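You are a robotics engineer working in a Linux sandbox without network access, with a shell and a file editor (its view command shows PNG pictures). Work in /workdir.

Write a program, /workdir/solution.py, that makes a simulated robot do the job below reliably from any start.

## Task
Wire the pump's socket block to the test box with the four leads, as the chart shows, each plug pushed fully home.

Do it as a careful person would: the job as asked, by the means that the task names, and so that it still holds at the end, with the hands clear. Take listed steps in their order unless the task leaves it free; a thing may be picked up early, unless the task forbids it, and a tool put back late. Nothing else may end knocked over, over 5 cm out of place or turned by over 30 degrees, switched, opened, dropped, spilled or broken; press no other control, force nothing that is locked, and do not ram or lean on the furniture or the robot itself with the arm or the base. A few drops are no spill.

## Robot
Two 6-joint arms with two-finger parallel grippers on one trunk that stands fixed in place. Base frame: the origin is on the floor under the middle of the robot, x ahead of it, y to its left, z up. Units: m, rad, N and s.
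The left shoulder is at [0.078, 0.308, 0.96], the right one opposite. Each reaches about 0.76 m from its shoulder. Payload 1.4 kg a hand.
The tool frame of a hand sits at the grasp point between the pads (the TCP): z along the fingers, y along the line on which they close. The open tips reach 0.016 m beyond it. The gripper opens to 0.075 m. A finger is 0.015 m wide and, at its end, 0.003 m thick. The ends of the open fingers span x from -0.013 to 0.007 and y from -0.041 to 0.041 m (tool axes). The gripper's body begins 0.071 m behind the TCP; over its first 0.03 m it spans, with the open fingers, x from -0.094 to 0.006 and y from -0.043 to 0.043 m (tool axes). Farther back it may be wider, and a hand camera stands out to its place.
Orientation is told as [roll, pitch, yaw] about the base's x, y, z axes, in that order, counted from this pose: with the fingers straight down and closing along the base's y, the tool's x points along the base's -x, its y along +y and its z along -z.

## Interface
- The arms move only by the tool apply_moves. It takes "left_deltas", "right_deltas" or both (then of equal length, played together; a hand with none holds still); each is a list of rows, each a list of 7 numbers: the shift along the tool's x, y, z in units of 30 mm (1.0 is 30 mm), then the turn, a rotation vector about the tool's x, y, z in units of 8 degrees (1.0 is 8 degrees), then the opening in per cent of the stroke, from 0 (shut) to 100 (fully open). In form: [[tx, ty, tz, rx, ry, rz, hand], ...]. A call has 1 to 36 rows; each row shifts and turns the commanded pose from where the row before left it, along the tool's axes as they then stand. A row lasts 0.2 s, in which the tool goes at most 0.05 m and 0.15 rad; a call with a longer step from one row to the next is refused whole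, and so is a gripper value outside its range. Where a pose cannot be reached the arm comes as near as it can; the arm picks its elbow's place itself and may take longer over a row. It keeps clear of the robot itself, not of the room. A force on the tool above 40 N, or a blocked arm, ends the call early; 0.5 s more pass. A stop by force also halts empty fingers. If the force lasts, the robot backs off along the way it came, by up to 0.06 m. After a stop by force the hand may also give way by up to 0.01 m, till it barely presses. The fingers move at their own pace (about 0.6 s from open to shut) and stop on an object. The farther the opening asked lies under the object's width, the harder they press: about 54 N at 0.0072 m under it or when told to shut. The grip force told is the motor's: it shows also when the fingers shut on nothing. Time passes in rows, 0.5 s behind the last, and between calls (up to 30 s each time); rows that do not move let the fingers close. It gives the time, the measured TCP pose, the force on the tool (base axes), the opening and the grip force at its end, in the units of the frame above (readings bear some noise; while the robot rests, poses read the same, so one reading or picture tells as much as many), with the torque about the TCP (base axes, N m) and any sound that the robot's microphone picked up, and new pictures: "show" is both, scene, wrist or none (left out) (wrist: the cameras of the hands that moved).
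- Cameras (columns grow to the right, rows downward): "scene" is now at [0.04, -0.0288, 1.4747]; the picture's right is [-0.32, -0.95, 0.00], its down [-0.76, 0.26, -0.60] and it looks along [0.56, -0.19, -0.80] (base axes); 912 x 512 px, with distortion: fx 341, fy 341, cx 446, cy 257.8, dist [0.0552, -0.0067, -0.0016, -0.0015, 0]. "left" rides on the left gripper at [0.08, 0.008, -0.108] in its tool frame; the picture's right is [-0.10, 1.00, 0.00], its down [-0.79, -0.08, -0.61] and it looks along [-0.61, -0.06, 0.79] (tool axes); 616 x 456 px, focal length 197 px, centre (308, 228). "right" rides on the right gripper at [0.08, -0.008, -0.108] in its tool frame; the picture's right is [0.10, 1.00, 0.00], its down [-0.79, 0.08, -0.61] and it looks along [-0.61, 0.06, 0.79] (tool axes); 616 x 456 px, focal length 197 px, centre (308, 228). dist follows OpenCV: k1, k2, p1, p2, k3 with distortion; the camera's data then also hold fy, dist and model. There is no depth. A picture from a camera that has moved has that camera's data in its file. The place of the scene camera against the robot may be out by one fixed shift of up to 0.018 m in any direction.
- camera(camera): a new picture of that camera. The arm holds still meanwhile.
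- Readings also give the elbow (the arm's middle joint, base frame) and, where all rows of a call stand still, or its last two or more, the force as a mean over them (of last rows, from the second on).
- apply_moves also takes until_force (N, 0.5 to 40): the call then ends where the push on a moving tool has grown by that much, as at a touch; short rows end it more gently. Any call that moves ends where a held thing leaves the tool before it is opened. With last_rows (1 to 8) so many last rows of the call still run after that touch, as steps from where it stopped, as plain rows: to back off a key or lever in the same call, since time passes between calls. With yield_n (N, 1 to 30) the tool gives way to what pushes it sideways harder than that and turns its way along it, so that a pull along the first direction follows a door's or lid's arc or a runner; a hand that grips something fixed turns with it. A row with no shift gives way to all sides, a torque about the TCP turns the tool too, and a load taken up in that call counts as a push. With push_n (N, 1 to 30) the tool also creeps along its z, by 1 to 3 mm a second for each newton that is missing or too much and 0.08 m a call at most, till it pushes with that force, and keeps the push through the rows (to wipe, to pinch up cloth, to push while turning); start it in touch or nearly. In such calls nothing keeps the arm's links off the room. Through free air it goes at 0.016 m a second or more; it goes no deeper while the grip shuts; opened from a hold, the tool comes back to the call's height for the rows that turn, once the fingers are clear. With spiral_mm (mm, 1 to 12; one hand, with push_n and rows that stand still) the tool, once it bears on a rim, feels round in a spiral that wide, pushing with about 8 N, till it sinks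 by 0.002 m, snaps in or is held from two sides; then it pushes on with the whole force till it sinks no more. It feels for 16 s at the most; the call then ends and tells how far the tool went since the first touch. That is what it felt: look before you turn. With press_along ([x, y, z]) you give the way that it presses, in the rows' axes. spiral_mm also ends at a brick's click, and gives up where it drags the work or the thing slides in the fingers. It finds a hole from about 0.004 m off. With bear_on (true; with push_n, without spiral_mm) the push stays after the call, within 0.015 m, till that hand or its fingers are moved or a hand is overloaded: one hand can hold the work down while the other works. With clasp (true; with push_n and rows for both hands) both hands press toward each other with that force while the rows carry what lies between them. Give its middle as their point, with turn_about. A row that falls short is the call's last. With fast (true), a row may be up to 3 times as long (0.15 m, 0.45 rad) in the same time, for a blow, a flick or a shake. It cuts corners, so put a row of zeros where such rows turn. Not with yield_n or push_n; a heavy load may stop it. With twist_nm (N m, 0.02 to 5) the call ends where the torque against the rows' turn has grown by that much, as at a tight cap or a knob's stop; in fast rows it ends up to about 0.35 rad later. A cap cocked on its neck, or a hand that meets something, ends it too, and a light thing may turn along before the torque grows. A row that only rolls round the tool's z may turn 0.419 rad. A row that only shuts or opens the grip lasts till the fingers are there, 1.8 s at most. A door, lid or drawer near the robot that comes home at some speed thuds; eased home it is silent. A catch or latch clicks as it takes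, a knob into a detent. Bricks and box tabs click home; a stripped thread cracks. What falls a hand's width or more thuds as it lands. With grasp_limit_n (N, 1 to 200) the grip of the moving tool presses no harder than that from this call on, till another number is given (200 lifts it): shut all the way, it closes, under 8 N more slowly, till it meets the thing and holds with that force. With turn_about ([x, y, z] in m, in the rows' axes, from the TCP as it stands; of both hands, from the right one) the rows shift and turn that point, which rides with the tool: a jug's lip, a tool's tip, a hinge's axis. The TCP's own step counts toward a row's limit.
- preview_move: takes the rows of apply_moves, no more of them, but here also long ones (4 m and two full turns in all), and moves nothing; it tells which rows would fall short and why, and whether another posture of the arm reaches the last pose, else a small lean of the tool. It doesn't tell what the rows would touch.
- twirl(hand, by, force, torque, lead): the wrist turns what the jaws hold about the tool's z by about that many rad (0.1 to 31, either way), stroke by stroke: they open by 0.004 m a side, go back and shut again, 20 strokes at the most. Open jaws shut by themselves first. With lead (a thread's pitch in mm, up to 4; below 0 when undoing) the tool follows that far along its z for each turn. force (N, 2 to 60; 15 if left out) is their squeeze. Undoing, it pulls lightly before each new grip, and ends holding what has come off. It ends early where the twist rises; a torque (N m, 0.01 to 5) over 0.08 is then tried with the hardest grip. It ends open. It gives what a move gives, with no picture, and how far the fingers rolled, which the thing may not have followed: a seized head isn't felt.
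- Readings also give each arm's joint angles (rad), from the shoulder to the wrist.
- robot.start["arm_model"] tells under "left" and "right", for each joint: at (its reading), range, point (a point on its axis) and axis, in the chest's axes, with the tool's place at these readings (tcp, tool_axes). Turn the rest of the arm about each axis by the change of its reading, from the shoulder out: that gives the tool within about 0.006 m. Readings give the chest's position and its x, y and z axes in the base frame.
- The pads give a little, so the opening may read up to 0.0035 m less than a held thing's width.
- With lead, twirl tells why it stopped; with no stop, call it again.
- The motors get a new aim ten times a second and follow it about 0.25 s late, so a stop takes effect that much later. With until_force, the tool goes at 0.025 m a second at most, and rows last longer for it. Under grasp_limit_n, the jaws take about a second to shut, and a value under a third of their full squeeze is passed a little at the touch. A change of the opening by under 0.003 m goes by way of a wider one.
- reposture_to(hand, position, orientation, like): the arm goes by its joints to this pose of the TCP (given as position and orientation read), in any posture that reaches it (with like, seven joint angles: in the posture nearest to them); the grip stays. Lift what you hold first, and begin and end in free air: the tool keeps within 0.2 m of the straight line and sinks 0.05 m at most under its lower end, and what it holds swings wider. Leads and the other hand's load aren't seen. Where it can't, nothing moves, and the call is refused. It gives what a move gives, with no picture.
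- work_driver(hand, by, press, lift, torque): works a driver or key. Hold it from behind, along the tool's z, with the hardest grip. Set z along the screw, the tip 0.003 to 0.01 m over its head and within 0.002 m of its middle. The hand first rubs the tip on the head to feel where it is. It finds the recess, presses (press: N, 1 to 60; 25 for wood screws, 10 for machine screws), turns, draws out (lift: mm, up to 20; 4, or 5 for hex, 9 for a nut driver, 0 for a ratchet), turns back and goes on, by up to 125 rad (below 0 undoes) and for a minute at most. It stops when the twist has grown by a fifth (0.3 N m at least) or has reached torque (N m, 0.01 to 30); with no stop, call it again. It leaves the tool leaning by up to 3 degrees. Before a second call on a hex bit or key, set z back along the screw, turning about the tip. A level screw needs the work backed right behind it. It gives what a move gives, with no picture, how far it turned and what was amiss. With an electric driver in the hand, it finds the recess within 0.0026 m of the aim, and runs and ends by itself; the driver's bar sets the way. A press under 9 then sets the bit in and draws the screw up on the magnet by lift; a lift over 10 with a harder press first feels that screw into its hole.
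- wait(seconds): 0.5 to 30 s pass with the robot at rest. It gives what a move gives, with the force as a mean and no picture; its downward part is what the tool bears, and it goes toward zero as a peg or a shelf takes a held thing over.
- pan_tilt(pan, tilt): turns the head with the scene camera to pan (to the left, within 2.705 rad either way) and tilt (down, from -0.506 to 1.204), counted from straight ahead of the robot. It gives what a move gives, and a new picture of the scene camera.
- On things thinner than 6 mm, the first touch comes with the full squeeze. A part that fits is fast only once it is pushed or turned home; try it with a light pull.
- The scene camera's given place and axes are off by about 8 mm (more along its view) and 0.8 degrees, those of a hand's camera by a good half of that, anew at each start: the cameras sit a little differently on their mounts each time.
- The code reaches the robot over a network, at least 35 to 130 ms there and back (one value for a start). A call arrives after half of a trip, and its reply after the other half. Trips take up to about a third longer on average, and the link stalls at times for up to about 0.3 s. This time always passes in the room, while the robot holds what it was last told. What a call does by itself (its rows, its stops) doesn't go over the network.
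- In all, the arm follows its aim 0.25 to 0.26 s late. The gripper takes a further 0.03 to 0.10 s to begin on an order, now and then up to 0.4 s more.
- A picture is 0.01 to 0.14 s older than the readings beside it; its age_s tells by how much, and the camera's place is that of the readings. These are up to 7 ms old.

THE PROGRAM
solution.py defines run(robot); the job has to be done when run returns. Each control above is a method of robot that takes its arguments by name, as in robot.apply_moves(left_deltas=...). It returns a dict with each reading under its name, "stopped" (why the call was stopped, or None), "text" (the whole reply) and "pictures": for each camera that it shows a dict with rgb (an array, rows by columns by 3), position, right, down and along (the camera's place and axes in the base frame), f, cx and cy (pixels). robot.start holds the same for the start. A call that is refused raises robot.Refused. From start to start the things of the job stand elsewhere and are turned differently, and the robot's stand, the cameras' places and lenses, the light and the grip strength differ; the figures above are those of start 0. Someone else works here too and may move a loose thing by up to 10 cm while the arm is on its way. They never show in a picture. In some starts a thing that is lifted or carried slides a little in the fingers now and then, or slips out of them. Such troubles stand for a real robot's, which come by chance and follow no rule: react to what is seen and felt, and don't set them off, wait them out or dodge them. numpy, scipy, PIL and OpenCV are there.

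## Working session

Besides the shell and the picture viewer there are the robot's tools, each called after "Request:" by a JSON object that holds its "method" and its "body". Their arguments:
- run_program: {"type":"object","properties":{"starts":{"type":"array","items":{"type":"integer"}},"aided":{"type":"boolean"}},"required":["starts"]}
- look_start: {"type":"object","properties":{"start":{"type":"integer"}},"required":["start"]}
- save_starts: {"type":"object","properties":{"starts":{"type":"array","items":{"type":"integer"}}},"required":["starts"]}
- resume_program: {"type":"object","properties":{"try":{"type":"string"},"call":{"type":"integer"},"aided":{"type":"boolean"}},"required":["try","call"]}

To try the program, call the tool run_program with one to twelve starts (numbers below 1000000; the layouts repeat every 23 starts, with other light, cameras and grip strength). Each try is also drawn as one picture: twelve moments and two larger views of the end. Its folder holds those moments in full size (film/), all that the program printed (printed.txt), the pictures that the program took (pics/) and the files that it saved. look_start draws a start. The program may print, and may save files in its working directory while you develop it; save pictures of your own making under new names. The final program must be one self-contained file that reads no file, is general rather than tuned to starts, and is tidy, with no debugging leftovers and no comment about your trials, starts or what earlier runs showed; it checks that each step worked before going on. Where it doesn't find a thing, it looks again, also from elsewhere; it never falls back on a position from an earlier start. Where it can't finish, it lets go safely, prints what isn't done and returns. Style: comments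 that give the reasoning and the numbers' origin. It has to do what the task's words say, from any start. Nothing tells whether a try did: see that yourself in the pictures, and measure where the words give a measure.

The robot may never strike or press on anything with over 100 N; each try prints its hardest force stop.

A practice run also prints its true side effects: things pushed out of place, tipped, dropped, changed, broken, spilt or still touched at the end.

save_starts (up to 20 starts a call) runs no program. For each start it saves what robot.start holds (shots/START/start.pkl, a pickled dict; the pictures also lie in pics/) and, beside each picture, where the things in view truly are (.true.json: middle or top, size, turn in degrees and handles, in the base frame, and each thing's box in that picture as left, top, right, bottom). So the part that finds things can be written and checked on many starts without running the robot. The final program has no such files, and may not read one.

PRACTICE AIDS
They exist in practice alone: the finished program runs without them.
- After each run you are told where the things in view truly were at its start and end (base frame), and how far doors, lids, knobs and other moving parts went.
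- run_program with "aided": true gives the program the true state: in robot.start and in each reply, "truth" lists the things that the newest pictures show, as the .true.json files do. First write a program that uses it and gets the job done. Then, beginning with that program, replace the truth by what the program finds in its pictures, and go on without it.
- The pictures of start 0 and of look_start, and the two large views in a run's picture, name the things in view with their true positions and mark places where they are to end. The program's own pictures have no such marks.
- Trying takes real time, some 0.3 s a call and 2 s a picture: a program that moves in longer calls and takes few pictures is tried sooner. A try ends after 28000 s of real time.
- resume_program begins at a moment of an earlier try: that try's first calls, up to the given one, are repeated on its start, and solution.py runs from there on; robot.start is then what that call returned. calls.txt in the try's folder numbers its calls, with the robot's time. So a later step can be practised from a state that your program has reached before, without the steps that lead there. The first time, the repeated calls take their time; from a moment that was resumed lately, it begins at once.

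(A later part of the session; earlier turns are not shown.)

```bash
cd /workdir; cat src/a_geom.py src/b_panel.py src/b_room.py
```

```text
from collections import namedtuple
from functools import lru_cache
from itertools import islice, product, zip_longest

import numpy as np
import cv2
from scipy.optimize import least_squares, minimize
from scipy.spatial.transform import Rotation
from scipy.special import expit

MM = 0.001
UP = np.array([0.0, 0.0, 1.0])
inv, norm, rad = np.linalg.inv, np.linalg.norm, np.radians


def turn(vector):
    """Rotation matrix of a rotation vector."""
    return cv2.Rodrigues(np.asarray(vector, float))[0]


def turn_vector(matrix):
    return Rotation.from_matrix(matrix).as_rotvec()


def unit(v):
    return v / np.linalg.norm(v)


def frame(rotation, position):
    """A pose as a 4 x 4 matrix."""
    pose = np.eye(4)
    pose[:3, :3], pose[:3, 3] = rotation, position
    return pose


def framed(axes, position):
    """A pose from three rounded axes."""
    return frame(Rotation.from_matrix(np.transpose(axes)).as_matrix(), position)


def carry(pose, points):
    """Points given in a frame, seen from the frame in which its pose is given."""
    return np.asarray(points) @ pose[:3, :3].T + pose[:3, 3]


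def shifted(pose, x=0.0, y=0.0, z=0.0):
    return frame(pose[:3, :3], pose[:3, 3] + [x, y, z])


def nudged(pose, step):
    """The pose shifted by step[:3] and turned about its own origin by step[3:]."""
    return frame(turn(step[3:]) @ pose[:3, :3], pose[:3, 3] + step[:3])


def gap(pose, goal):
    """The step that nudges pose onto goal."""
    return np.r_[goal[:3, 3] - pose[:3, 3], turn_vector(goal[:3, :3] @ pose[:3, :3].T)]


def along(heading):
    return np.stack(np.broadcast_arrays(np.cos(heading), np.sin(heading), 0.0), -1)


def heading_of(pose):
    """Where a plug or a hand points on the bench, from the way its y axis lies."""
    return np.arctan2(-pose[0, 1], pose[1, 1])


def softened(misses):
    """Misses, in units of their noise, such that outliers pull less in a least-squares fit."""
    return (misses / (1 + (misses / 2) ** 2) ** 0.25).ravel()


def cover(corners, pixels, blur):
    """How far the convex outline round the corners covers each pixel, from 0 to 1."""
    outline = corners[cv2.convexHull(corners.astype(np.float32), returnPoints=False)[:, 0]]
    outward = (np.roll(outline, -1, 0) - outline)[:, ::-1] * [1, -1]
    outward /= norm(outward, axis=1, keepdims=True) + 1e-9
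    return expit(-(outward @ pixels.T - (outward * outline).sum(1, keepdims=True)).max(0) / blur)


class View:
    """A picture with its lens and the place from which it was taken."""

    def __init__(self, picture):
        self.rgb = picture["rgb"]
        self.pose = framed([picture["right"], picture["down"], picture["along"]], picture["position"])
        self.focal = np.array([picture["f"], picture.get("fy", picture["f"])])
        self.centre = np.array([picture["cx"], picture["cy"]]) - 0.5
        self.dist = np.array(picture.get("dist", np.zeros(5)), float)

    def pixels(self, points, pose=None):
        """Where points appear; what is behind or far beside the lens goes off the picture."""
        pose = self.pose if pose is None else pose
        local = (np.asarray(points) - pose[:3, 3]) @ pose[:3, :3]
        depth = np.maximum(local[..., 2], 1e-4)
        x, y = local[..., 0] / depth, local[..., 1] / depth
        if self.dist.any():
            k1, k2, p1, p2, k3 = self.dist
            r2 = np.minimum(x * x + y * y, 4.0)
            radial = 1 + r2 * (k1 + r2 * (k2 + r2 * k3))
            x, y = (x * radial + 2 * p1 * x * y + p2 * (r2 + 2 * x * x),
                    y * radial + 2 * p2 * x * y + p1 * (r2 + 2 * y * y))
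        return np.clip(np.stack([x, y], -1) * self.focal + self.centre, -3000, 3000)

    def sample(self, image, points):
        """The image's values at a grid of points in the room; zero off the picture."""
        at = self.pixels(points).astype(np.float32)
        return cv2.remap(image, at[..., 0], at[..., 1], cv2.INTER_LINEAR)


# ---------------------------------------------------------------- the socket panel
# The pump's block and the test box stand side by side with their faces in one plane.
# Panel frame: origin in the EARTH socket, x into the sockets, y to the left, z up.
# Figures are measured on straightened close-ups, in mm to the right of EARTH and above it.
BENCH_Z, SOCKET_Z = 0.740, 0.785
SOCKETS = {"EARTH": 0, "U": 45, "V": 90, "Z": 135,
           "L": 215, "N": 255, "PE": 295, "8 uF": 335, "12 uF": 375, "16 uF": 415}
RING_RADIUS, HOLE_RADIUS = 9.4, 2.4
# The print on the faces, a landmark a line: its middle's height, its size, its letters and their edges.
PRINT = [(20.7, 7.8, "EARTH", (-17.7, -11.4, -10.8, -3.2, -2.8, 4.2, 4.2, 10.4, 10.9, 17.6)),
         (20.7, 14.8, "U", (38.2, 51.2)), (20.7, 14.8, "V", (83.0, 96.8)), (20.7, 14.8, "Z", (129.0, 141.0)),
         (20.7, 14.8, "L", (209.5, 221.0)), (20.7, 14.8, "N", (248.0, 261.0)),
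         (20.7, 14.8, "PE", (281.8, 293.6, 296.2, 308.3)),
         (20.6, 11.8, "8uF", (317.3, 326.0, 332.3, 340.6, 342.8, 351.6)),
         (20.5, 9.6, "12uF", (357.5, 364.2, 364.8, 371.5, 376.3, 383.0, 384.6, 392.0)),
         (20.5, 9.6, "16uF", (397.5, 404.2, 404.8, 411.5, 416.3, 423.0, 424.6, 432.0)),
         (-28.1, 14.8, "PU", (38.2, 50.0, 52.3, 65.0)), (-28.1, 14.8, "MP", (67.5, 82.4, 85.3, 97.0)),
         (-28.3, 14.4, "TE", (263.2, 275.2, 277.0, 288.7)), (-28.3, 14.4, "ST", (290.3, 302.5, 303.4, 315.3)),
         (-28.3, 14.4, "BOX", (322.8, 335.0, 336.6, 351.0, 352.2, 365.8)),
         (57.0, 14.4, "ISO", (316.8, 320.0, 322.0, 334.5, 336.0, 350.2)),
         (57.0, 14.4, "TED", (378.0, 390.0, 391.0, 402.7, 405.0, 417.5))]
# Pen strokes of each letter, as digit pairs on a grid from 0 to 8, left to right and bottom to top.
STROKES = {"U": "08 02 20 60 82 88", "V": "08 40 88", "Z": "08 88 00 80", "L": "08 00 80",
           "N": "00 08 80 88", "P": "00 08 68 87 85 53 03", "E": "88 08 04 74 04 00 80",
           "M": "00 08 40 88 80", "T": "08 88 48 40", "S": "87 58 28 06 15 73 82 60 30 01",
           "B": "00 08 58 76 54 04 54 82 60 00", "O": "30 02 06 38 58 86 82 50 30",
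           "X": "00 88 44 08 80", "I": "40 48", "D": "00 08 48 86 82 40 00", "A": "00 48 80 72 12",
           "R": "00 08 68 86 54 04 44 80", "H": "00 08 04 84 88 80", "F": "88 08 04 74 04 00",
           "u": "06 01 30 82 86 80", "1": "06 48 40 00 80", "2": "06 28 68 86 00 80",
           "6": "77 48 16 02 30 60 82 65 04", "8": "44 06 28 68 86 44 02 20 60 82 44"}
SHEET_LEFT, SHEET_TOP, SHEET_SIZE = -70, 100, (550, 180)


def panel_point(right, up=0.0, out=0.0):
    """Panel coordinates (m) of a place given in mm to the right, up and out of the faces."""
    return np.stack(np.broadcast_arrays(-out * MM, -right * MM, up * MM), -1).astype(float)


def draw_faces(scale):
    """The bright print of the faces, with scale pixels a mm, and the boxes round its landmarks."""
    fine = 8
    sheet = np.zeros((SHEET_SIZE[1] * fine, SHEET_SIZE[0] * fine), np.uint8)

    def at(right, up):
        return round((right - SHEET_LEFT) * fine - 0.5), round((SHEET_TOP - up) * fine - 0.5)

    marks = []
    for right in SOCKETS.values():
        cv2.circle(sheet, at(right, 0), round(RING_RADIUS * fine), 255, -1)
        cv2.circle(sheet, at(right, 0), round(HOLE_RADIUS * fine), 0, -1)
        marks.append((right - 12, right + 12, -12, 11.5))
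    for middle, size, letters, edges in PRINT:
        pen = 0.185 * size
        for letter, left, right in zip(letters, edges[::2], edges[1::2]):
            line = [at(left + pen / 2 + int(a) / 8 * (right - left - pen), middle + (int(b) / 8 - 0.5) * (size - pen))
                    for a, b in STROKES[letter].split()]
            cv2.polylines(sheet, [np.array(line)], False, 255, round(pen * fine))
        marks.append((edges[0] - 1.5, edges[-1] + 1.5, middle - 9.5, middle + 9.5))
    size = (round(SHEET_SIZE[0] * scale), round(SHEET_SIZE[1] * scale))
    return cv2.resize(sheet, size, interpolation=cv2.INTER_AREA).astype(np.float32), marks


def peak(scores):
    """The best score of a match and its (column, row), refined by a parabola."""
    row, column = np.unravel_index(np.argmax(scores), scores.shape)
    if not (0 < row < scores.shape[0] - 1 and 0 < column < scores.shape[1] - 1):
        return 0.0, np.array([column, row], float)
    spot = [index + 0.5 * (a - c) / min(a - 2 * b + c, -1e-9) for index, (a, b, c) in
            ((column, scores[row, column - 1:column + 2]), (row, scores[row - 1:row + 2, column]))]
    return scores[row, column], np.array(spot)


class Faces:
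    """Finds a camera's place against the panel from the rings and the print."""
    SCALE = 2

    def __init__(self):
        sheet, self.marks = draw_faces(self.SCALE)
        self.sheet = cv2.GaussianBlur(sheet, (0, 0), 0.8 * self.SCALE)
        rows, columns = np.indices(sheet.shape)
        self.grid = panel_point(SHEET_LEFT + (columns + 0.5) / self.SCALE, SHEET_TOP - (rows + 0.5) / self.SCALE)
        self.filled = {}  # the sockets that hold a plug, with its colour

    def straighten(self, view, pose):
        at = view.pixels(self.grid, pose).astype(np.float32)
        # White and yellow print is bright in red; the faces and the green bench are dark in it.
        return cv2.remap(view.rgb[..., 0].astype(np.float32), at[..., 0], at[..., 1], cv2.INTER_CUBIC)

    def matches(self, flat, reach, least):
        """For each landmark, its scores over all shifts up to reach (mm)."""
        n = round(reach * self.SCALE)
        for (left, right, bottom, top), socket in zip_longest(self.marks, SOCKETS):
            c0, c1 = (round((v - SHEET_LEFT) * self.SCALE) for v in (left, right))
            r0, r1 = (round((SHEET_TOP - v) * self.SCALE) for v in (top, bottom))
            window = flat[r0 - n:r1 + n, c0 - n:c1 + n]
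            scores = cv2.matchTemplate(window, self.sheet[r0:r1, c0:c1], cv2.TM_CCOEFF_NORMED)
            if socket not in self.filled and window.std() > 5 and scores.max() > least:
                yield self.grid[r0:r1, c0:c1].mean((0, 1)), scores

    def locate(self, view, shift, tilt):
        """The camera's pose in the panel frame, the landmarks that agree with it, and their pixels.

        shift (m) and tilt (rad) tell how far view.pose may be out.
        """
        nothing = view.pose, np.zeros((0, 3)), np.zeros((0, 2))
        reach = min(30, round(3 * shift / MM))
        maps = [s for _, s in self.matches(self.straighten(view, view.pose), reach, 0.6)]
        if len(maps) < 3:
            return nothing
        # The shift that most landmarks vote for; the slack lets them differ by perspective.
        votes = sum(cv2.GaussianBlur(cv2.dilate(np.maximum(s - 0.5, 0), np.ones((11, 11))), (0, 0), 3) for s in maps)
        column, row = peak(votes)[1] / self.SCALE - reach
        step = np.r_[-panel_point(column, -row), 0, 0, 0]
        for reach in (8, 4, 2.5):
            pose = nudged(view.pose, step)
            model, seen = [], []
            for middle, scores in self.matches(self.straighten(view, pose), reach, 0.7):
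                score, spot = peak(scores)
                column, row = spot / self.SCALE - reach
                if score > (0.9 if abs(middle[2]) < 0.005 else 0.8) - 0.02 * (reach - 2.5):
                    model.append(middle)
                    seen.append(view.pixels(middle + panel_point(column, -row), pose))
            if len(model) < 3:
                return nothing
            model, seen = np.array(model), np.array(seen)

            def misfit(x, noise=0.2 * reach / 2.5):
                return np.r_[softened((view.pixels(model, nudged(view.pose, x)) - seen) / noise), x[:3] / shift, x[3:] / tilt]

            step = least_squares(misfit, step, x_scale=0.01).x
        pose = nudged(view.pose, step)
        agree = norm(view.pixels(model, pose) - seen, axis=1) < 0.7
        return pose, model[agree], seen[agree]

    def search(self, view):
        """The panel's pose on the bench as a distant view shows it, and how well it matches."""
        sheet = cv2.GaussianBlur(self.sheet, (0, 0), 1.5 * self.SCALE)[130:280:4, 80:1020:4]
        model = self.grid[130:280:4, 80:1020:4]
        red = view.rgb[..., 0].astype(np.float32)

        def placed(x):
            return frame(turn([0, 0, x[2]]), [x[0], x[1], SOCKET_Z])

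        rows, columns = np.indices((110, 620))
        wall = panel_point(2.0 * columns - 620, 110 - 2.0 * rows)
        found = []
        for ahead in np.arange(0.40, 0.66, 0.05):
            for heading in np.radians(np.arange(-24, 25, 3)):
                plane = placed([ahead, 0, heading])
                scores = cv2.matchTemplate(view.sample(red, carry(plane, wall)), sheet, cv2.TM_CCOEFF_NORMED)
                row, column = np.unravel_index(np.argmax(scores), scores.shape)
                middle = panel_point(200.0)
                ray = carry(plane, wall[row, column] - model[0, 0] + middle) - view.pose[:3, 3]
                spot = view.pose[:3, 3] + ray * (SOCKET_Z - view.pose[2, 3]) / ray[2] - plane[:3, :3] @ middle
                found.append((scores[row, column], spot[0], spot[1], heading))

        def mismatch(x):
            return -cv2.matchTemplate(view.sample(red, carry(placed(x), model)), sheet, cv2.TM_CCOEFF_NORMED)[0, 0]

        first = np.array(max(found)[1:])
        simplex = first + np.r_[[np.zeros(3)], np.diag([0.004, 0.004, 0.02])]
        best = minimize(mismatch, first, method="Nelder-Mead", options={"initial_simplex": simplex, "xatol": 2e-4})
        return placed(best.x), -best.fun


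# ---------------------------------------------------------------- what stands on the bench
BENCH = BENCH_Z - SOCKET_Z  # the bench top in the panel frame
BENCH_EDGE = -0.228
# Boxes round the fixed things in the panel frame, measured on pictures: x from, to, y from, to, top.
FIXTURES = np.array([[0.000, 0.048, -0.165, 0.030, 0.040],    # socket block
                     [0.000, 0.073, -0.440, -0.190, 0.080],   # test box
                     [0.010, 0.060, -0.456, -0.440, -0.022],  # its bracket
                     [0.040, 0.110, -0.190, 0.000, -0.020],   # wires behind the block
                     [0.103, 0.265, -0.250, 0.047, -0.032],   # the pump's board
                     [0.135, 0.235, -0.215, 0.040, 0.085],    # its motor
                     [0.135, 0.235, -0.190, 0.020, 0.160],    # its heads
                     [0.070, 0.500, -0.410, -0.390, -0.034],  # mains cable
                     [0.300, 0.500, -0.330, 0.110, 0.400],    # chart
                     [0.265, 0.500, 0.345, 0.520, 0.040],     # bin
                     [0.400, 0.500, -1.000, 1.000, 0.060]])   # back board


@lru_cache
def hand_balls(width):
    """Balls (x, y, z, radius in tool axes) along the edges of fingers and body, on the camera and on the wrist."""
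    balls = [(0.08, 0.0, -0.108, 0.032)] + [(-0.044, 0.0, z, 0.045) for z in (-0.14, -0.18, -0.22)]
    for z, front, half in ((0.016, -0.002, width / 2 + 0.003), (-0.004, -0.023, width / 2 + 0.007),
                           (-0.024, -0.044, width / 2 + 0.011), (-0.044, -0.065, width / 2 + 0.018),
                           (-0.071, -0.094, max(0.043, width / 2 + 0.02)), (-0.101, -0.094, 0.043)):
        balls += [(x, y, z, 0.0) for x in np.linspace(front, 0.007, 5) for y in (-half, 0.0, half)]
    return np.array(balls)


def clearances(pose, balls, boxes):
    """How far the balls of a hand stay from each box; below zero inside it."""
    x, y, z = carry(pose, balls[:, :3]).T[:, :, None]
    out = np.array([np.maximum(boxes[:, 0] - x, x - boxes[:, 1]), np.maximum(boxes[:, 2] - y, y - boxes[:, 3]), z - boxes[:, 4]])
    return (norm(np.maximum(out, 0), axis=0) + np.minimum(out.max(0), 0) - balls[:, 3:]).min(0)


def between(pose, goals, pace):
    """Poses along straight lines through the goals, at most pace apart."""
    path = []
    for goal in goals:
        step = gap(pose, goal)
        count = int(np.ceil(max(norm(step[:3]) / pace, norm(step[3:]) / min(0.12, 4 * pace), 1)))
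        path += [nudged(pose, step * i / count) for i in range(1, count + 1)]
        pose = goal
    return path
```

```bash
cd /workdir; cat src/c_arm.py src/c_leads.py
```

```text
# ---------------------------------------------------------------- the arms
FINGERS_DOWN = np.diag([-1.0, 1.0, -1.0])
JOINTS = [0, 1, 3, 4, 5, 6]  # the third of the seven readings is a dummy
STROKE = 0.075
PLAY = np.array([0.003, 0.001, 0.001, 0.001, 0.002, 0.0])  # a link trails its motor's reading by this (rad)
# Friction holds a joint this far (rad) behind its command; the shoulder by more for each m that the wrist is out.
FRICTION, SHOULDER_FRICTION = np.array([0.0035, 0.003, 0.0155, 0.0155, 0.015, 0.012]) + PLAY, 0.049
STIFFNESS = np.array([80.0, 80.0, 80.0, 10.0, 10.0, 10.0])  # N m per rad of lag
SAG = np.array([0.0, 0.025, 0.025, 0.11, 0.17, 0.0])  # unread give, in rad per m of the hand's lever about the joint
TIPS = np.array([0.003, 0.0, 0.012])  # between the fingertips, in tool axes
HEEL = np.array([0.009, 0.0, 0.018])  # the corner of the fingertips that meets the bench
WRIST, SPAN = np.array([-0.044, 0.0, -0.166]), 0.63  # where the last two axes meet, and its farthest from the shoulder


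def hand_axes(heading, tilt, roll=0.0):
    """Tool axes with the fingers leaning forward by tilt, rolled about the level heading."""
    return turn([0, 0, heading]) @ turn([roll, 0, 0]) @ turn([0, -tilt, 0]) @ FINGERS_DOWN


def finger(side, width):
    """Corners of the last 40 mm of a finger in tool axes: a wedge, as the hand's camera shows it."""
    return np.array([[x * MM, side * (width / 2 + (y + 0.2) * MM), z * MM]
                     for z, xs, thick in ((16, (-2.3, 7), 3), (-24, (-43.5, 7.7), 10)) for x in xs for y in (0, thick)])


class Chain:
    """The kinematics of one arm."""

    def __init__(self, model, chest):
        self.rest = np.array(model["at"])[JOINTS]
        self.low, self.high = np.array(model["range"])[JOINTS].T
        self.points = carry(chest, np.array(model["point"])[JOINTS])
        self.axes = np.array([unit(chest[:3, :3] @ a) for a in np.array(model["axis"])[JOINTS]])
        self.tool = chest @ framed(model["tool_axes"], model["tcp"])

    def forward(self, angles):
        """The tool's pose and its Jacobian (shift of the TCP, then turn, in base axes)."""
        pose, points, axes = np.eye(4), [], []
        for point, axis, angle in zip(self.points, self.axes, angles - self.rest):
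            points.append(carry(pose, point))
            axes.append(pose[:3, :3] @ axis)
            rotation = turn(axis * angle)
            pose = pose @ frame(rotation, point - rotation @ point)
        pose = pose @ self.tool
        return pose, np.r_[np.cross(axes, pose[:3, 3] - np.array(points)).T, np.transpose(axes)]

    def torques(self, angles, force, point):
        """The joints' torques from a force (base axes) at a point of the tool."""
        pose, jacobian = self.forward(angles)
        return jacobian.T @ np.r_[force, np.cross(pose[:3, :3] @ point, force)]

    def friction(self, angles):
        return FRICTION + SHOULDER_FRICTION * self.torques(angles, -UP, WRIST) * [0, 1, 0, 0, 0, 0]

    def sag(self, angles):
        return SAG * self.torques(angles, -UP, [0, 0, -0.14])

    def inverse(self, goal, angles):
        """Joint angles for a pose, and whether they reach it."""
        weight = np.array([1, 1, 1, 0.2, 0.2, 0.2])
        for _ in range(40):
            pose, jacobian = self.forward(angles)
            miss, jacobian = gap(pose, goal) * weight, jacobian * weight[:, None]
            if norm(miss) < 5e-5:
                break
            step = jacobian.T @ np.linalg.solve(jacobian @ jacobian.T + 1e-5 * np.eye(6), miss)
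            angles = np.clip(angles + step * min(1, 0.4 / np.abs(step).max()), self.low, self.high)
        return angles, norm(miss) < 1e-3


class Arm:
    """One arm with its camera. Poses are true ones in the panel frame, commands are in the robot's terms."""

    def __init__(self, robot, side):
        self.robot, self.side, self.sign = robot, side, 1 if side == "left" else -1
        start = robot.start
        self.chain = Chain(start["arm_model"][side], framed(start["chest axes"], start["chest position"]))
        self.base, self.offsets, self.trim = np.eye(4), np.zeros(6), np.eye(4)
        self.command, self.bias, self.heard, self.other = None, np.zeros(6), "", None
        self.take(start)
        self.mount = inv(self.reading) @ View(start["pictures"][side]).pose
        self.opening, self.cargo, self.ahead = STROKE, np.zeros((0, 4)), 0.0
        self.sightings, self.fitted = [], np.zeros(15)

    def take(self, reply):
        self.reply = reply
        self.heard += "".join(line for line in reply["text"].splitlines() if line.startswith("heard"))
        axes = Rotation.from_euler("xyz", reply[self.side + "_orientation"]).as_matrix() @ FINGERS_DOWN
        self.reading = frame(axes, reply[self.side + "_position"])
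        if self.command is None or reply["stopped"]:  # a stop puts both arms' commands about where their tools are
            self.command, self.load = self.reading, np.zeros(6)
        motors = self.chain.inverse(self.reading, np.array(reply[self.side + "_joint angles"])[JOINTS])[0]
        lead = self.chain.inverse(self.command, motors)[0] - motors - self.bias
        self.angles = motors - PLAY * np.clip(2 * lead / self.chain.friction(motors), -1, 1)
        self.width, self.squeeze = reply[self.side + "_width"], reply[self.side + "_grasp_force"]

    def place(self, angles):
        return self.trim @ self.base @ self.chain.forward(angles + self.offsets + self.chain.sag(angles))[0]

    @property
    def pose(self):
        return self.place(self.angles)

    def solve(self, goal, angles):
        angles, reached = self.chain.inverse(inv(self.trim @ self.base) @ goal, angles + self.offsets)
        return angles - self.offsets - self.chain.sag(angles - self.offsets), reached

    def posture(self, goal, bend=0.6):
        """Joint angles for a pose with some travel to spare, or None; the elbow is straight at 0.43 rad."""
        wrist = carry(inv(self.base) @ goal, WRIST) - self.chain.points[0]
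        if norm(wrist) > SPAN:
            return None
        swing = -np.arctan2(wrist[1], wrist[0])
        angles, reached = self.solve(goal, np.array([swing, 0.6, 1.8, 0.3, 1.57, swing + heading_of(goal)]))
        spare = np.minimum(angles - self.chain.low, self.chain.high - angles).min()
        return angles if reached and angles[2] > bend and spare > 0.08 else None

    def rows(self, commands, most=(0.049, 0.145)):
        """The rows of apply_moves that lead from the present command through these, each within most (m, rad)."""
        rows, pose = [], self.command
        for command in commands:
            leap = gap(pose, command)
            for left in range(int(max(norm(leap[:3]) / most[0], norm(leap[3:]) / most[1])), -1, -1):
                following = nudged(pose, gap(pose, command) / (left + 1))
                step = inv(pose) @ following
                rows.append([*(step[:3, 3] / 0.03), *(turn_vector(step[:3, :3]) / rad(8)), 100 * self.opening / STROKE])
                pose = following
        return np.array(rows).tolist()

    def reaches(self, commands):
        outline = self.rows(commands[::-1 - len(commands) // 30][::-1], (1.0, 3.0))
        return "short" not in self.robot.preview_move(**{self.side + "_deltas": outline})["text"]

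    def send(self, commands, load):
        """Runs commands, and tells whether they all ran. load is the lag that the last one holds in store."""
        for first in range(0, len(commands), 24):
            batch = commands[first:first + 24]
            rows = self.rows(batch)
            self.command, self.load = batch[-1], load
            for row in range(0, len(rows), 36):
                self.take(self.robot.apply_moves(**{self.side + "_deltas": rows[row:row + 36]}))
                if self.reply["stopped"]:
                    self.other.take(self.reply)
                    return False
                if "out of reach" in self.reply["text"]:
                    self.regain()
                    return False
        return True

    def regain(self):
        """A row that falls short leaves the command unknown; a move by the joints to where the tool is sets it anew."""
        position, orientation, like = (self.reply[self.side + name] for name in ("_position", "_orientation", "_joint angles"))
        self.command = None
        try:
            self.take(self.robot.reposture_to(hand=self.side, position=position, orientation=orientation, like=like))
        except self.robot.Refused:
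            self.take(self.reply)

    def routes(self, goal, boxes):
        """Ways to goal that stay clear of the boxes, the shortest first, as lists of poses.

        They run straight in the joints, so all of a way is within reach, and slowly near a box.
        """
        balls, last = np.r_[hand_balls(max(self.opening, self.width)), self.cargo], self.posture(goal)
        if last is None:
            return
        least = np.minimum(clearances(self.pose, balls, boxes), clearances(goal, balls, boxes)).clip(None, 0.015) - 0.003

        @lru_cache(None)
        def leg(angles, end):
            angles, path, rooms = np.array(angles), [], np.zeros(1)
            while np.abs(end - angles).max() > 1e-6:
                angles = angles + (end - angles) * min(1, np.clip(1.5 * rooms.min(), 0.025, 0.08) / np.abs(end - angles).max())
                path.append(self.place(angles))
                rooms = clearances(path[-1], balls, boxes)
                if (rooms < least).any():
                    return None
            return path

        def corners(pose):
            poses = [shifted(pose, x=-back, z=rise) for back, rise in product((0.0, 0.06, 0.12, -0.06), (0.02, 0.06, 0.11, 0.17))]
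            return [tuple(angles) for angles in map(self.posture, poses) if angles is not None]

        first, last = tuple(self.angles), tuple(last)
        if leg(first, last) is not None:
            yield leg(first, last) or [goal]
        ways = list(product([first], [first, *corners(self.pose)], [last, *corners(goal)], [last]))[1:]
        for _, out, back, _ in sorted(ways, key=lambda way: norm(np.diff(way, axis=0), axis=1).sum()):
            if all(leg(*ends) is not None for ends in ((first, out), (back, last), (out, back))):
                yield leg(first, out) + leg(out, back) + leg(back, last)

    def travel(self, goal, boxes, pace=0.049):
        """Goes to goal through free air, and tells whether it got there. A lasting miss is learned as a bias."""
        for path in islice(self.routes(goal, boxes), 0, 24, 3):
            commands = self.plan(path, pace, np.zeros(6))
            if self.reaches(commands):
                arrived = self.send(commands, np.zeros(6))
                if arrived:
                    self.bias = np.clip(self.bias + 0.4 * (self.solve(goal, self.angles)[0] - self.angles), -0.03, 0.03)
                return arrived
        return False

    def plan(self, goals, pace, load):
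        """Commands that lead the tool along straight lines through the goals, ahead of friction and by load more.

        A joint that goes on keeps the lead that it has now. One that turns back starts with too
        little, so that small corrections close in from one side.
        """
        angles, commands, friction = self.angles, [], self.chain.friction(self.angles)
        lead = self.chain.inverse(self.command, angles + self.load)[0] - angles - self.bias - self.load
        lead, mark = np.clip(lead, -friction - 0.012, friction + 0.012), angles
        path = between(self.pose, goals, pace)
        path += path[-1:] * (int(np.abs(load - self.load).max() / 0.04) - len(path))
        for i, pose in enumerate(path, 1):
            angles = self.solve(pose, angles)[0]
            way, friction = np.sign(angles - mark) * (np.abs(angles - mark) > 0.001), self.chain.friction(angles)
            extra = (np.maximum(lead * way, 0.75 * friction) - friction) * np.exp(-np.abs(angles - mark) / 0.1)
            lead, mark = np.where(way == 0, [lead, mark], [way * (friction + extra), angles])
            commands.append(self.chain.forward(angles + lead + self.bias + self.load + (load - self.load) * i / len(path))[0])
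        return commands + commands[-1:]

    def move(self, *goals, pace=0.01, push=(0.0, 0.0, 0.0), at=(0.0, 0.0, 0.0)):
        """Goes straight through the goals and ends with a push (N) at a point in tool axes.

        The joints are springs. To push without turning the hand, each is led by the lag that its
        share of the force needs.
        """
        angles = self.solve(goals[-1], self.angles)[0] + self.offsets
        load = self.chain.torques(angles, self.base[:3, :3].T @ push, at) / STIFFNESS
        commands = self.plan(goals, pace, load)
        small = max(norm(gap(self.command, command)[:3]) for command in commands) < 0.025
        return (small or self.reaches(commands)) and self.send(commands, load)

    def settle(self, goal, within):
        """Goes to a nearby goal in free air, and makes up what friction leaves over, to within (m, by axis)."""
        for _ in range(4):
            if not self.move(goal):
                return False
            step = gap(self.pose, goal)
            if (np.abs(step[:3] @ turn([0, 0, heading_of(goal)])) < within).all() and norm(step[3:]) < 0.03:
                break
        return True

    def grip(self, opening):
        self.opening = opening
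        return self.send([self.command], self.load)

    def look(self):
        view = View(self.robot.camera(camera=self.side)["pictures"][self.side])
        view.pose = self.pose @ self.mount
        return view

    def find_mount(self, view):
        """Sets the camera's place on the hand from the outlines of the fingertips against the bench."""
        green = view.rgb[..., 1].astype(float) - view.rgb[..., 0]
        step = np.zeros(6)
        for radius, blur in ((30, 3), (16, 1), (16, 0.5)):
            disc = np.mgrid[-radius:radius + 1, -radius:radius + 1].reshape(2, -1).T
            windows = []
            for side in (1, -1):
                tip = view.pixels([0.003, side * (self.width / 2 + 0.002), 0.009], nudged(self.mount, step))
                pixels = disc[norm(disc, axis=1) < radius] + tip.round().astype(int)
                values = green[pixels[:, 1], pixels[:, 0]]
                low, high = np.percentile(values, [3, 70])
                windows.append((finger(side, self.width), pixels, 1 - np.clip((values - low) / (high - low), 0, 1.1)))

            def misfit(x):
                misses = [(cover(view.pixels(corners, nudged(self.mount, x)), pixels, blur) - seen) / 0.3
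                          for corners, pixels, seen in windows]
                return np.concatenate([*misses, x[:3] / 0.005, x[3:] / 0.008])

            step = least_squares(misfit, step, x_scale=0.005, diff_step=1e-3, max_nfev=15).x
        return nudged(self.mount, step)

    def calibrate(self, base, mount):
        """Fits the base's place, the joints' offsets and the camera's turn to all sightings of the panel.

        The fingertips fix the camera's mount but for a small turn about them.
        """
        spread = np.r_[0.03, 0.03, 0.008, 0.01, 0.015, 0.04, [0.04] * 6, [0.008] * 3]
        bent = [angles + self.chain.sag(angles) for angles, *_ in self.sightings]

        def misfit(x):
            self.base, self.offsets = nudged(base, x[:6]), x[6:12]
            self.mount = frame(turn(x[12:]), TIPS - turn(x[12:]) @ TIPS) @ mount
            misses = [x / spread]
            for angles, (_, view, model, seen) in zip(bent, self.sightings):
                miss = view.pixels(model, self.base @ self.chain.forward(angles + self.offsets)[0] @ self.mount) - seen
                # Play in the joints shifts a whole picture by half a pixel; a landmark's own noise is less.
                misses += [softened(miss.mean(0) / 0.5), softened((miss - miss.mean(0)) / 0.15)]
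            return np.concatenate(misses)

        self.fitted = least_squares(misfit, self.fitted, x_scale=spread, method="lm").x
        misfit(self.fitted)


# ---------------------------------------------------------------- seeing the leads
# Each colour in the plane of (red - green, blue - green), after dividing by the bench's own colour:
# its direction and tolerance (deg), and its strength in a pixel that is half lead and half bench.
TINTS = {"red": (2, 16, 0.75), "yellow": (-36, 22, 0.55), "blue": (96, 35, 0.45), "green": (-144, 40, 0.24)}
# A plug along its own x, from the barrel's middle: barrel, sleeve, first bit of cable (from, to, radius).
PLUG_PARTS = np.array([[-18, 18, 7], [-28, -18, 3.75], [-36, -28, 2.4]]) * MM
PLUG_RADIUS, PLUG_TIP, SLEEVE, CABLE_RADIUS = 0.007, 0.034, 0.028, 0.0024
ABOUT = np.diag([-1.0, -1.0, 1.0, 1.0])  # turns a lying thing end for end
RING = np.array([[0, np.cos(a), np.sin(a)] for a in np.arange(12) * np.pi / 6])
PLUG_RINGS = np.array([np.r_[RING * radius + [back, 0, 0], RING * radius + [front, 0, 0]] for back, front, radius in PLUG_PARTS])
CELL, MAP_REACH = 0.0015, 0.42


def lying(x, y, heading, radius=PLUG_RADIUS):
    """The pose of a plug or a piece of cable that lies on the bench."""
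    return frame(turn([0, 0, heading]), [x, y, BENCH + radius])


def plug_cover(view, pose, pixels, blur):
    return np.max([cover(part, pixels, blur) for part in view.pixels(carry(pose, PLUG_RINGS))], axis=0)


def plug_stencils():
    """For every 15 degrees of heading, a kernel that favours a barrel with a cable behind and nothing around."""
    rows, columns = (np.indices((71, 71)) - 35) * CELL / MM
    for heading in rad(np.arange(0, 360, 15)):
        x = rows * np.cos(heading) + columns * np.sin(heading)
        y = np.abs(columns * np.cos(heading) - rows * np.sin(heading))
        zones = [(1.0, (np.abs(x) < 17) & (y > 3) & (y < 6.5)), (0.3, (x > -40) & (x < -22) & (y < 2.5)),
                 (-0.4, (np.abs(x) < 20) & (y > 12) & (y < 16)), (-0.5, (x > 30) & (x < 44) & (y < 6))]
        yield heading, sum(weight * zone / zone.sum() for weight, zone in zones).astype(np.float32)


STENCILS = list(plug_stencils())


class Sight:
    """What a picture shows of the leads: for each colour an image from 0 to 1, and the same as a map of the bench."""

    def __init__(self, view, seated):
        self.view = view
        rgb = cv2.GaussianBlur(view.rgb.astype(np.float32), (0, 0), 0.6)
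        red, green, blue = rgb.transpose(2, 0, 1)
        bench = np.median(rgb[(green > 1.25 * red) & (green > 1.1 * blue) & (green > 45)], axis=0).astype(np.float32)
        red, green, blue = (rgb / bench).transpose(2, 0, 1)
        chroma = (red - green + 1j * (blue - green)) / ((red + green + blue) / 3 + 0.15)
        self.images = {}
        for colour, (direction, tolerance, half) in TINTS.items():
            astray = np.angle(chroma * np.exp(-1j * rad(direction))) / rad(tolerance)
            strength = np.clip(0.5 + (np.abs(chroma) / half - 1) / 1.3, 0, 1)
            self.images[colour] = (strength * np.clip(1.5 * (1 - astray ** 2), 0, 1)).astype(np.float32)
        # The dark faces mirror the bench in the green lead's tint, but are far dimmer.
        self.images["green"] *= np.clip((green - 0.35) / 0.2, 0, 1)
        self.bench = np.clip(2 - np.abs(chroma) / 0.14, 0, 1) * np.clip((green - 0.3) / 0.2, 0, 1)

        eye = view.pose[:3, 3]
        self.corner = np.array([BENCH_EDGE, eye[1] - MAP_REACH])
        rows, columns = np.indices((round(0.58 / CELL), round(2 * MAP_REACH / CELL)))
        grid = np.dstack([self.corner[0] + rows * CELL, self.corner[1] + columns * CELL, np.full(rows.shape, BENCH + 0.005)])
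        at = view.pixels(grid).astype(np.float32)
        self.known = np.uint8((norm(grid - eye, axis=2) < 0.62) & (np.abs(at - view.centre) < view.centre).all(2))
        tall = [np.array(list(product(box[:2], box[2:4], (BENCH, box[4])))) for box in FIXTURES if box[4] > BENCH + 0.012]
        for corners in tall + [carry(plug, 1.2 * PLUG_RINGS.reshape(-1, 3)) for plug in seated]:
            self.blank(self.known, self.ground(corners))
        self.maps = {colour: cv2.remap(image, at[..., 0], at[..., 1], cv2.INTER_LINEAR) * self.known
                     for colour, image in self.images.items()}

    def ground(self, points):
        """The places on the maps that these points cover."""
        eye = self.view.pose[:3, 3]
        return eye + (points - eye) * (eye[2] - BENCH - 0.005) / np.maximum(eye[2] - points[:, 2:], 0.003)

    def blank(self, chart, points):
        """Clears a map within the outline round some points."""
        cells = (points[:, :2] - self.corner)[:, ::-1] / CELL
        cv2.fillConvexPoly(chart, cv2.convexHull(cells.round().astype(np.int32)), 0)

    def at(self, chart, points):
        """A map's values at a two-dimensional array of points."""
        cells = ((points[..., :2] - self.corner) / CELL).astype(np.float32)
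        return cv2.remap(chart, cells[..., 1], cells[..., 0], cv2.INTER_LINEAR)

    def fit(self, colour, placed, spread):
        """Fits a plug's outline to the picture. placed(x) is its pose, spread that of x round zero.

        Returns x and how well outline and colour agree, from 0 to 1. What is neither this colour
        nor the bench may hide the plug, and counts for little.
        """
        x, image = np.zeros(len(spread)), self.images[colour]
        for blur, margin in ((1.2, 7), (0.5, 3)):
            near = np.zeros(image.shape, np.uint8)
            for part in self.view.pixels(carry(placed(x), PLUG_RINGS)):
                cv2.fillConvexPoly(near, cv2.convexHull(part.round().astype(np.int32)), 1)
            rows, columns = np.nonzero(cv2.dilate(near, np.ones((2 * margin + 1,) * 2)))
            if not 60 < len(rows) < 20000:
                return x, 0.0
            pixels, seen = np.c_[columns, rows].astype(float), image[rows, columns]
            weight = np.clip(seen + self.bench[rows, columns], 0.3, 1)

            def misfit(x):
                return np.r_[weight * (plug_cover(self.view, placed(x * spread), pixels, blur) - seen), 0.5 * x]

            x = least_squares(misfit, x / spread + 1e-3, max_nfev=7, xtol=2e-3).x * spread
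        model = plug_cover(self.view, placed(x), pixels, blur)
        return x, weight @ np.minimum(model, seen) / (weight @ np.maximum(model, seen))

    def plugs(self, colour):
        """The plugs of a colour that lie on the bench, as (agreement, pose), the clearest first."""
        scores = np.array([cv2.filter2D(self.maps[colour], -1, stencil) for _, stencil in STENCILS])
        best, found = scores.max(0), []
        for _ in range(4):
            row, column = np.unravel_index(np.argmax(best), best.shape)
            if best[row, column] < 0.45:
                break
            first = np.r_[self.corner + CELL * np.array([row, column]), STENCILS[scores[:, row, column].argmax()][0]]
            step, agreement = self.fit(colour, lambda x: lying(*(first + x)), np.array([0.005, 0.005, 0.3]))
            pose = lying(*(first + step))
            found.append((agreement, pose))
            self.blank(best, carry(pose, [[x, y, 0] for x in (-0.05, 0.03) for y in (-0.009, 0.009)]))
            cv2.circle(best, (int(column), int(row)), 5, 0, -1)
        found.sort(key=lambda item: -item[0])
        return [(agreement, pose) for i, (agreement, pose) in enumerate(found)
                if not any((np.abs(carry(inv(other), pose[:3, 3])[:2]) < [0.034, 0.009]).all() for _, other in found[:i])]

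    def trace(self, colour, plug):
        """Poses every 10 mm along the cable from a plug's sleeve on, each with its x toward that plug."""
        point, heading, line = carry(plug, [-SLEEVE, 0, 0]), heading_of(plug) + np.pi, []
        turns = rad(np.arange(-45, 46, 3))
        for _ in range(38):
            rays = point + np.linspace(0.004, 0.022, 7)[:, None, None] * along(heading + turns)
            strength = self.at(self.maps[colour], rays).mean(0) * (1 - 0.25 * turns ** 2)
            if strength.max() < 0.18:
                break
            weights = np.maximum(strength - 0.85 * strength.max(), 0)
            heading += turns @ weights / weights.sum()
            point = point + 0.01 * along(heading)
            line.append(lying(*point[:2], heading + np.pi, CABLE_RADIUS))
        return line

    def crowding(self, hand, half, plug, ignored=None):
        """From 0 to 1, how much lies where the fingers are to come down beside a thing of that half width."""
        x, y = np.meshgrid(np.linspace(-0.008, 0.008, 5), half + np.array([0.003, 0.006, 0.009, 0.012]))
        ground = lying(*carry(hand, HEEL)[:2], heading_of(hand), 0.003)
        worst = 0.0
        for side in (1, -1):
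            points = carry(ground, np.dstack([x, side * y, 0 * x]))
            leads = np.max([self.view.sample(image, points) for colour, image in self.images.items() if colour != ignored], axis=0)
            if plug is not None:
                own = plug_cover(self.view, plug, self.view.pixels(points).reshape(-1, 2), 1.0)
                leads = leads * (own.reshape(x.shape) < 0.15)
            worst = max(worst, (leads * [[1.0], [1.0], [0.7], [0.3]]).max(0).mean())
        return worst
```

```bash
cd /workdir; cat src/d_plan.py
```

```text
# ---------------------------------------------------------------- choosing what to do next
# The chart. Earth goes on first, then the leads that lie next to the boxes, as they are in the others' way.
# Each lead goes first into the socket that is nearer to where it lies.
CHART = {"green": ("EARTH", "PE"), "yellow": ("12 uF", "Z"), "blue": ("V", "N"), "red": ("L", "U")}
MIDDLE = -0.205  # y of the panel's middle; the boxes end 0.245 m to either side of it
# The fingers' front edge slopes by 44 degrees: at this tilt it is upright and clears the faces,
# and the camera still clears the bench.
TILT = rad(44)
PLUG_OPENING, CABLE_OPENING = 0.026, 0.022  # 6 mm and 8 mm to spare on either side
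CABLE_LENGTH = 0.40
HOME = -0.016  # x of a barrel's middle when its front is against the socket
STAGE = -0.09  # x of the hand where a carried plug is lined up with its socket

# One end of a lead: how doubtful it is, its plug's pose, its traced cable, and whether the plug itself shows.
End = namedtuple("End", "doubt plug line seen")


def cheapest(ways, default=None):
    return min(ways, key=lambda way: way[0], default=default)


def astride(thing, tilt, swing=0.0):
    """The hand's pose with its fingertips on the bench, on either side of a lying thing's origin."""
    axes = hand_axes(heading_of(thing) + swing, tilt)
    return frame(axes, [*thing[:2, 3], BENCH] - axes @ HEEL)


def grasp_of(plug, swing=0.0):
    """The fingers take the barrel just behind its middle, so that they stay off the face when it is home."""
    return astride(plug @ frame(np.eye(3), [-0.004, 0, 0]), TILT, swing)


HELD = inv(grasp_of(lying(0, 0, 0))) @ lying(0, 0, 0)  # a plug's pose in tool axes


def seat(socket, roll=0.0, out=0.0):
    """The pose of a plug in a socket."""
    return frame(turn([roll, 0, 0]), panel_point(SOCKETS[socket]) + [HOME - out, 0, 0])


def trailing(plug, anchor, length):
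    """Where a plug comes to lie when that much of its cable is drawn to an anchor, like a string."""
    sleeve = plug[:2, 3] - SLEEVE * plug[:2, 0]
    travel = norm(sleeve - anchor) - length
    if travel <= 0:
        return plug
    way = unit(sleeve - anchor)
    facing = unit(plug[:2, 0] + np.expm1(travel / 0.04) * way)
    return lying(*(sleeve - travel * way + SLEEVE * facing), np.arctan2(facing[1], facing[0]))


def towed(plug, socket):
    """Where a plug is drawn, round the boxes' corner if need be, when its mate is carried to a socket."""
    anchor, length = np.array([STAGE - 0.05, seat(socket)[1, 3]]), CABLE_LENGTH - 0.01
    side = np.sign(plug[1, 3] - MIDDLE)
    to_corner, to_plug = [-0.005, MIDDLE + side * 0.245] - anchor, plug[:2, 3] - anchor
    if plug[0, 3] > 0 and side * (to_corner[0] * to_plug[1] - to_corner[1] * to_plug[0]) < 0:
        anchor, length = anchor + to_corner, length - norm(to_corner)
    return trailing(plug, anchor, length)


def grasps(sight, plug, arms, solids):
    """Ways to take a plug that shows, as (cost, arm, hand pose). The fingers turn it straight as they shut."""
    for swing in rad([0, -10, 10, -20, 20]):
        hand = grasp_of(plug, swing)
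        room = clearances(hand, hand_balls(PLUG_OPENING), solids).min()
        for arm in arms if room > 0.004 else []:
            angles = arm.posture(hand, 0.8)
            if angles is not None:
                awkward = abs(swing) + 40 * max(0.014 - room, 0) + 0.5 * max(1.3 - angles[2], 0)
                yield awkward + 4 * sight.crowding(hand, PLUG_RADIUS, plug), arm, hand


class Outlook:
    """Weighs what can be done about one lead, as one picture shows it. A drag costs about 1.

    The hand needs 0.17 m of free bench behind a plug, and room at its sides. A plug that lacks
    it, lies too far away, or would be towed against a box by its mate, is first dragged out by its cable.
    """

    def __init__(self, job, sight, colour, socket):
        self.job, self.sight, self.colour, self.socket = job, sight, colour, socket
        self.solids, self.foreseen = job.solids(), {}
        self.able = [arm for arm in job.arms if job.roll_for(arm, socket) is not None]
        self.seated = [seat(socket) for socket in CHART[colour] if socket in job.faces.filled]
        self.ends = sorted(self.find_ends(), key=lambda end: end.doubt)[:2 - len(self.seated)]
        self.takes = [cheapest(grasps(sight, end.plug, self.able if end.seen else [], self.solids), (np.inf, None, None))
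                      for end in self.ends]
        self.takes = [(cost + job.regret("take", end.plug), arm, hand) for end, (cost, arm, hand) in zip(self.ends, self.takes)]

    def find_ends(self):
        """The plugs in sight, and one that is guessed from where the cable of a known one runs out."""
        ends = []
        for agreement, plug in self.sight.plugs(self.colour):
            line = self.sight.trace(self.colour, plug)
            # A plug agrees with its outline by 0.65 or more; a raised cable, which looks thick, by up to 0.6.
            doubt = 25 * max(0.67 - agreement, 0) + 0.5 * max(3 - len(line), 0) + self.job.regret("look", plug)
            note("   seen", self.colour, pp(plug), "%.2f" % agreement, len(line), "doubt %.1f" % doubt)
            if doubt < 4:
                ends.append(End(doubt, plug, line, True))
        if self.seated:
            start, on = self.sight.ground(carry(self.seated[0], [[-SLEEVE - 0.008, 0, 0], [-SLEEVE - 0.025, 0, -0.003]]))
            facing = unit(start - on)
            line = self.sight.trace(self.colour, lying(*(start + SLEEVE * facing)[:2], np.arctan2(facing[1], facing[0])))
        else:
            line = cheapest(ends).line if ends else []
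        if len(line) >= 22:
            line = [piece @ ABOUT for piece in line[::-1]]
            rest = min(CABLE_LENGTH - 0.01 * len(line), 0.06)
            unseen = [line[0] @ frame(np.eye(3), [x, 0, 0]) for x in np.arange(rest, 0.005, -0.01)]
            plug = lying(*carry(line[0], [rest + SLEEVE, 0, 0])[:2], heading_of(line[0]))
            ends.append(End(2.5, plug, [None] * len(unseen) + line, False))
        return ends

    def hard(self, plug):
        """The cost of a plug that can't be taken: more than a drag, and the more the farther it is from a good place."""
        side = 1 if plug[1, 3] > MIDDLE else -1
        beside = any(arm.sign == side for arm in self.able)
        haven = [-0.02, MIDDLE + side * 0.36] if beside else [-0.13, MIDDLE - side * 0.15]
        return 2.6 + 4 * norm(plug[:2, 3] - haven)

    def prospect(self, plug):
        """The cost of taking a plug at a place that is only foreseen, and so gets wider margins."""
        cell = tuple(np.round([plug[0, 3] / 0.015, plug[1, 3] / 0.015, heading_of(plug) / 0.2]))
        if cell not in self.foreseen:
            hand, costs = grasp_of(plug), [self.hard(plug)]
            room = clearances(hand, hand_balls(PLUG_OPENING), self.solids).min()
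            for angles in (arm.posture(hand, 1.0) for arm in self.able if room > 0.012):
                if angles is not None:
                    costs.append(30 * max(0.035 - room, 0) + max(1.3 - angles[2], 0) + 0.25 * abs(heading_of(plug))
                                 + 5 * max(-0.05 - plug[0, 3], 0) + self.sight.crowding(hand, 0.012, None, self.colour))
            self.foreseen[cell] = min(costs)
        return self.foreseen[cell]

    def orders(self, plugs):
        """With the loose plugs at these places: for each, the cost of taking it first and its mate after it."""
        def cost(i, plug, later):
            as_seen = self.takes[i][0] + later if plug is self.ends[i].plug else np.inf
            return min(as_seen, self.prospect(plug) if later or plug is not self.ends[i].plug else self.hard(plug))

        return [cost(i, first, 0) + sum(cost(j, towed(mate, self.socket), 1) for j, mate in enumerate(plugs) if j != i)
                for i, first in enumerate(plugs)]

    def pinch(self, piece, plug):
        """The best way to pinch a piece of cable, as (cost, arm, hand pose), or None."""
        ways = []
        for about, swing, tilt in product((0, np.pi), rad([0, -25, 25]), rad([20, 10, 35])):
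            hand = astride(piece, tilt, about + swing)
            room = clearances(hand, hand_balls(CABLE_OPENING), self.solids).min()
            if room > 0.006 and np.cos(heading_of(hand)) > -0.35:
                ways.append((0.7 * abs(swing) + 0.4 * abs(tilt - rad(20)) + 30 * max(0.015 - room, 0), hand))
        for cost, hand in sorted(ways, key=lambda way: way[0]):
            for arm in sorted(self.job.arms, key=lambda arm: -arm.sign * (piece[1, 3] - MIDDLE)):
                if arm.posture(hand, 0.8) is not None:
                    crowd = self.sight.crowding(astride(piece, TILT), CABLE_RADIUS + 0.0015, plug)
                    return cost + 4 * crowd + self.job.regret("pinch", piece), arm, hand
        return None

    def drags(self):
        """Ways to drag the lead, as (cost, arm, piece of cable, hand at the pinch and at the end, cable to spare)."""
        for i, end in enumerate(self.ends):
            for count, piece in list(enumerate(end.line, 1))[1:22:2]:
                way = None if piece is None else self.pinch(piece, end.plug if end.seen else None)
                if way is None:
                    continue
                cost, arm, hand = way
                lengths = [0.01 * count if j == i else CABLE_LENGTH - 0.01 * count for j in range(len(self.ends))]
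                for facing, far in product(rad(np.arange(-135, 136, 22.5)), (0.04, 0.07, 0.11, 0.15, 0.19, 0.24)):
                    shift = -far * along(facing)
                    # Near its plug the cable is turned along the way, so that the plug trails straight.
                    twist = np.clip(np.angle(np.exp(1j * (facing - heading_of(piece)))), -0.6, 0.6) * (count < 12)
                    held = nudged(piece, np.r_[shift, 0, 0, twist])
                    if (held[0, 3] > BENCH_EDGE + 0.04 and abs(held[1, 3] - MIDDLE) < 0.53 and
                            all(norm(held[:2, 3] - plug[:2, 3]) < CABLE_LENGTH - 0.01 * count - 0.02 for plug in self.seated)):
                        # The first 30 mm on either side of the fingers stay straight.
                        stiff = [min(length, 0.03) * (1 if j == i else -1) for j, length in enumerate(lengths)]
                        plugs = [trailing(other.plug, carry(held, [x, 0, 0])[:2], length - abs(x))
                                 for other, length, x in zip(self.ends, lengths, stiff)]
                        if any(norm(plug[:2, 3] - other.plug[:2, 3]) > 0.02 for plug, other in zip(plugs, self.ends)):
                            yield (0.7 + cost + 1.5 * far + min(self.orders(plugs)), arm, piece, hand,
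                                   nudged(hand, np.r_[shift, 0, 0, twist]), plugs[i])

    def options(self):
        """What to do, as (cost, method, its arguments). The cost counts from the lead as it lies now."""
        if not self.ends:
            return
        orders = self.orders([end.plug for end in self.ends])
        doubt = sum(end.doubt for end in self.ends) + 3 * (2 - len(self.seated) - len(self.ends))
        note("   orders", np.array(orders), np.array([take[0] for take in self.takes]), [pp(end.plug) for end in self.ends if not end.seen])
        for end, order, (cost, arm, hand) in zip(self.ends, orders, self.takes):
            if arm is not None:
                extra = max(cost - self.hard(end.plug), 0)
                yield doubt + extra + order - min(orders), self.job.fit_plug, (arm, self.colour, self.socket, end.plug, hand)
        if min(orders) > 1.3:
            balls = hand_balls(CABLE_OPENING)
            for cost, arm, piece, hand, goal, plug in sorted(self.drags(), key=lambda way: way[0]):
                if (min(clearances(pose, balls, self.solids).min() for pose in between(hand, [goal], 0.02)) > 0.004
                        and arm.posture(goal, 0.7) is not None):
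                    note("   drag", "%.1f" % cost, pp(hand), pp(goal), "->", pp(plug))
                    yield doubt + cost - min(orders), self.job.drag, (arm, self.colour, piece, hand, goal)
                    break
```

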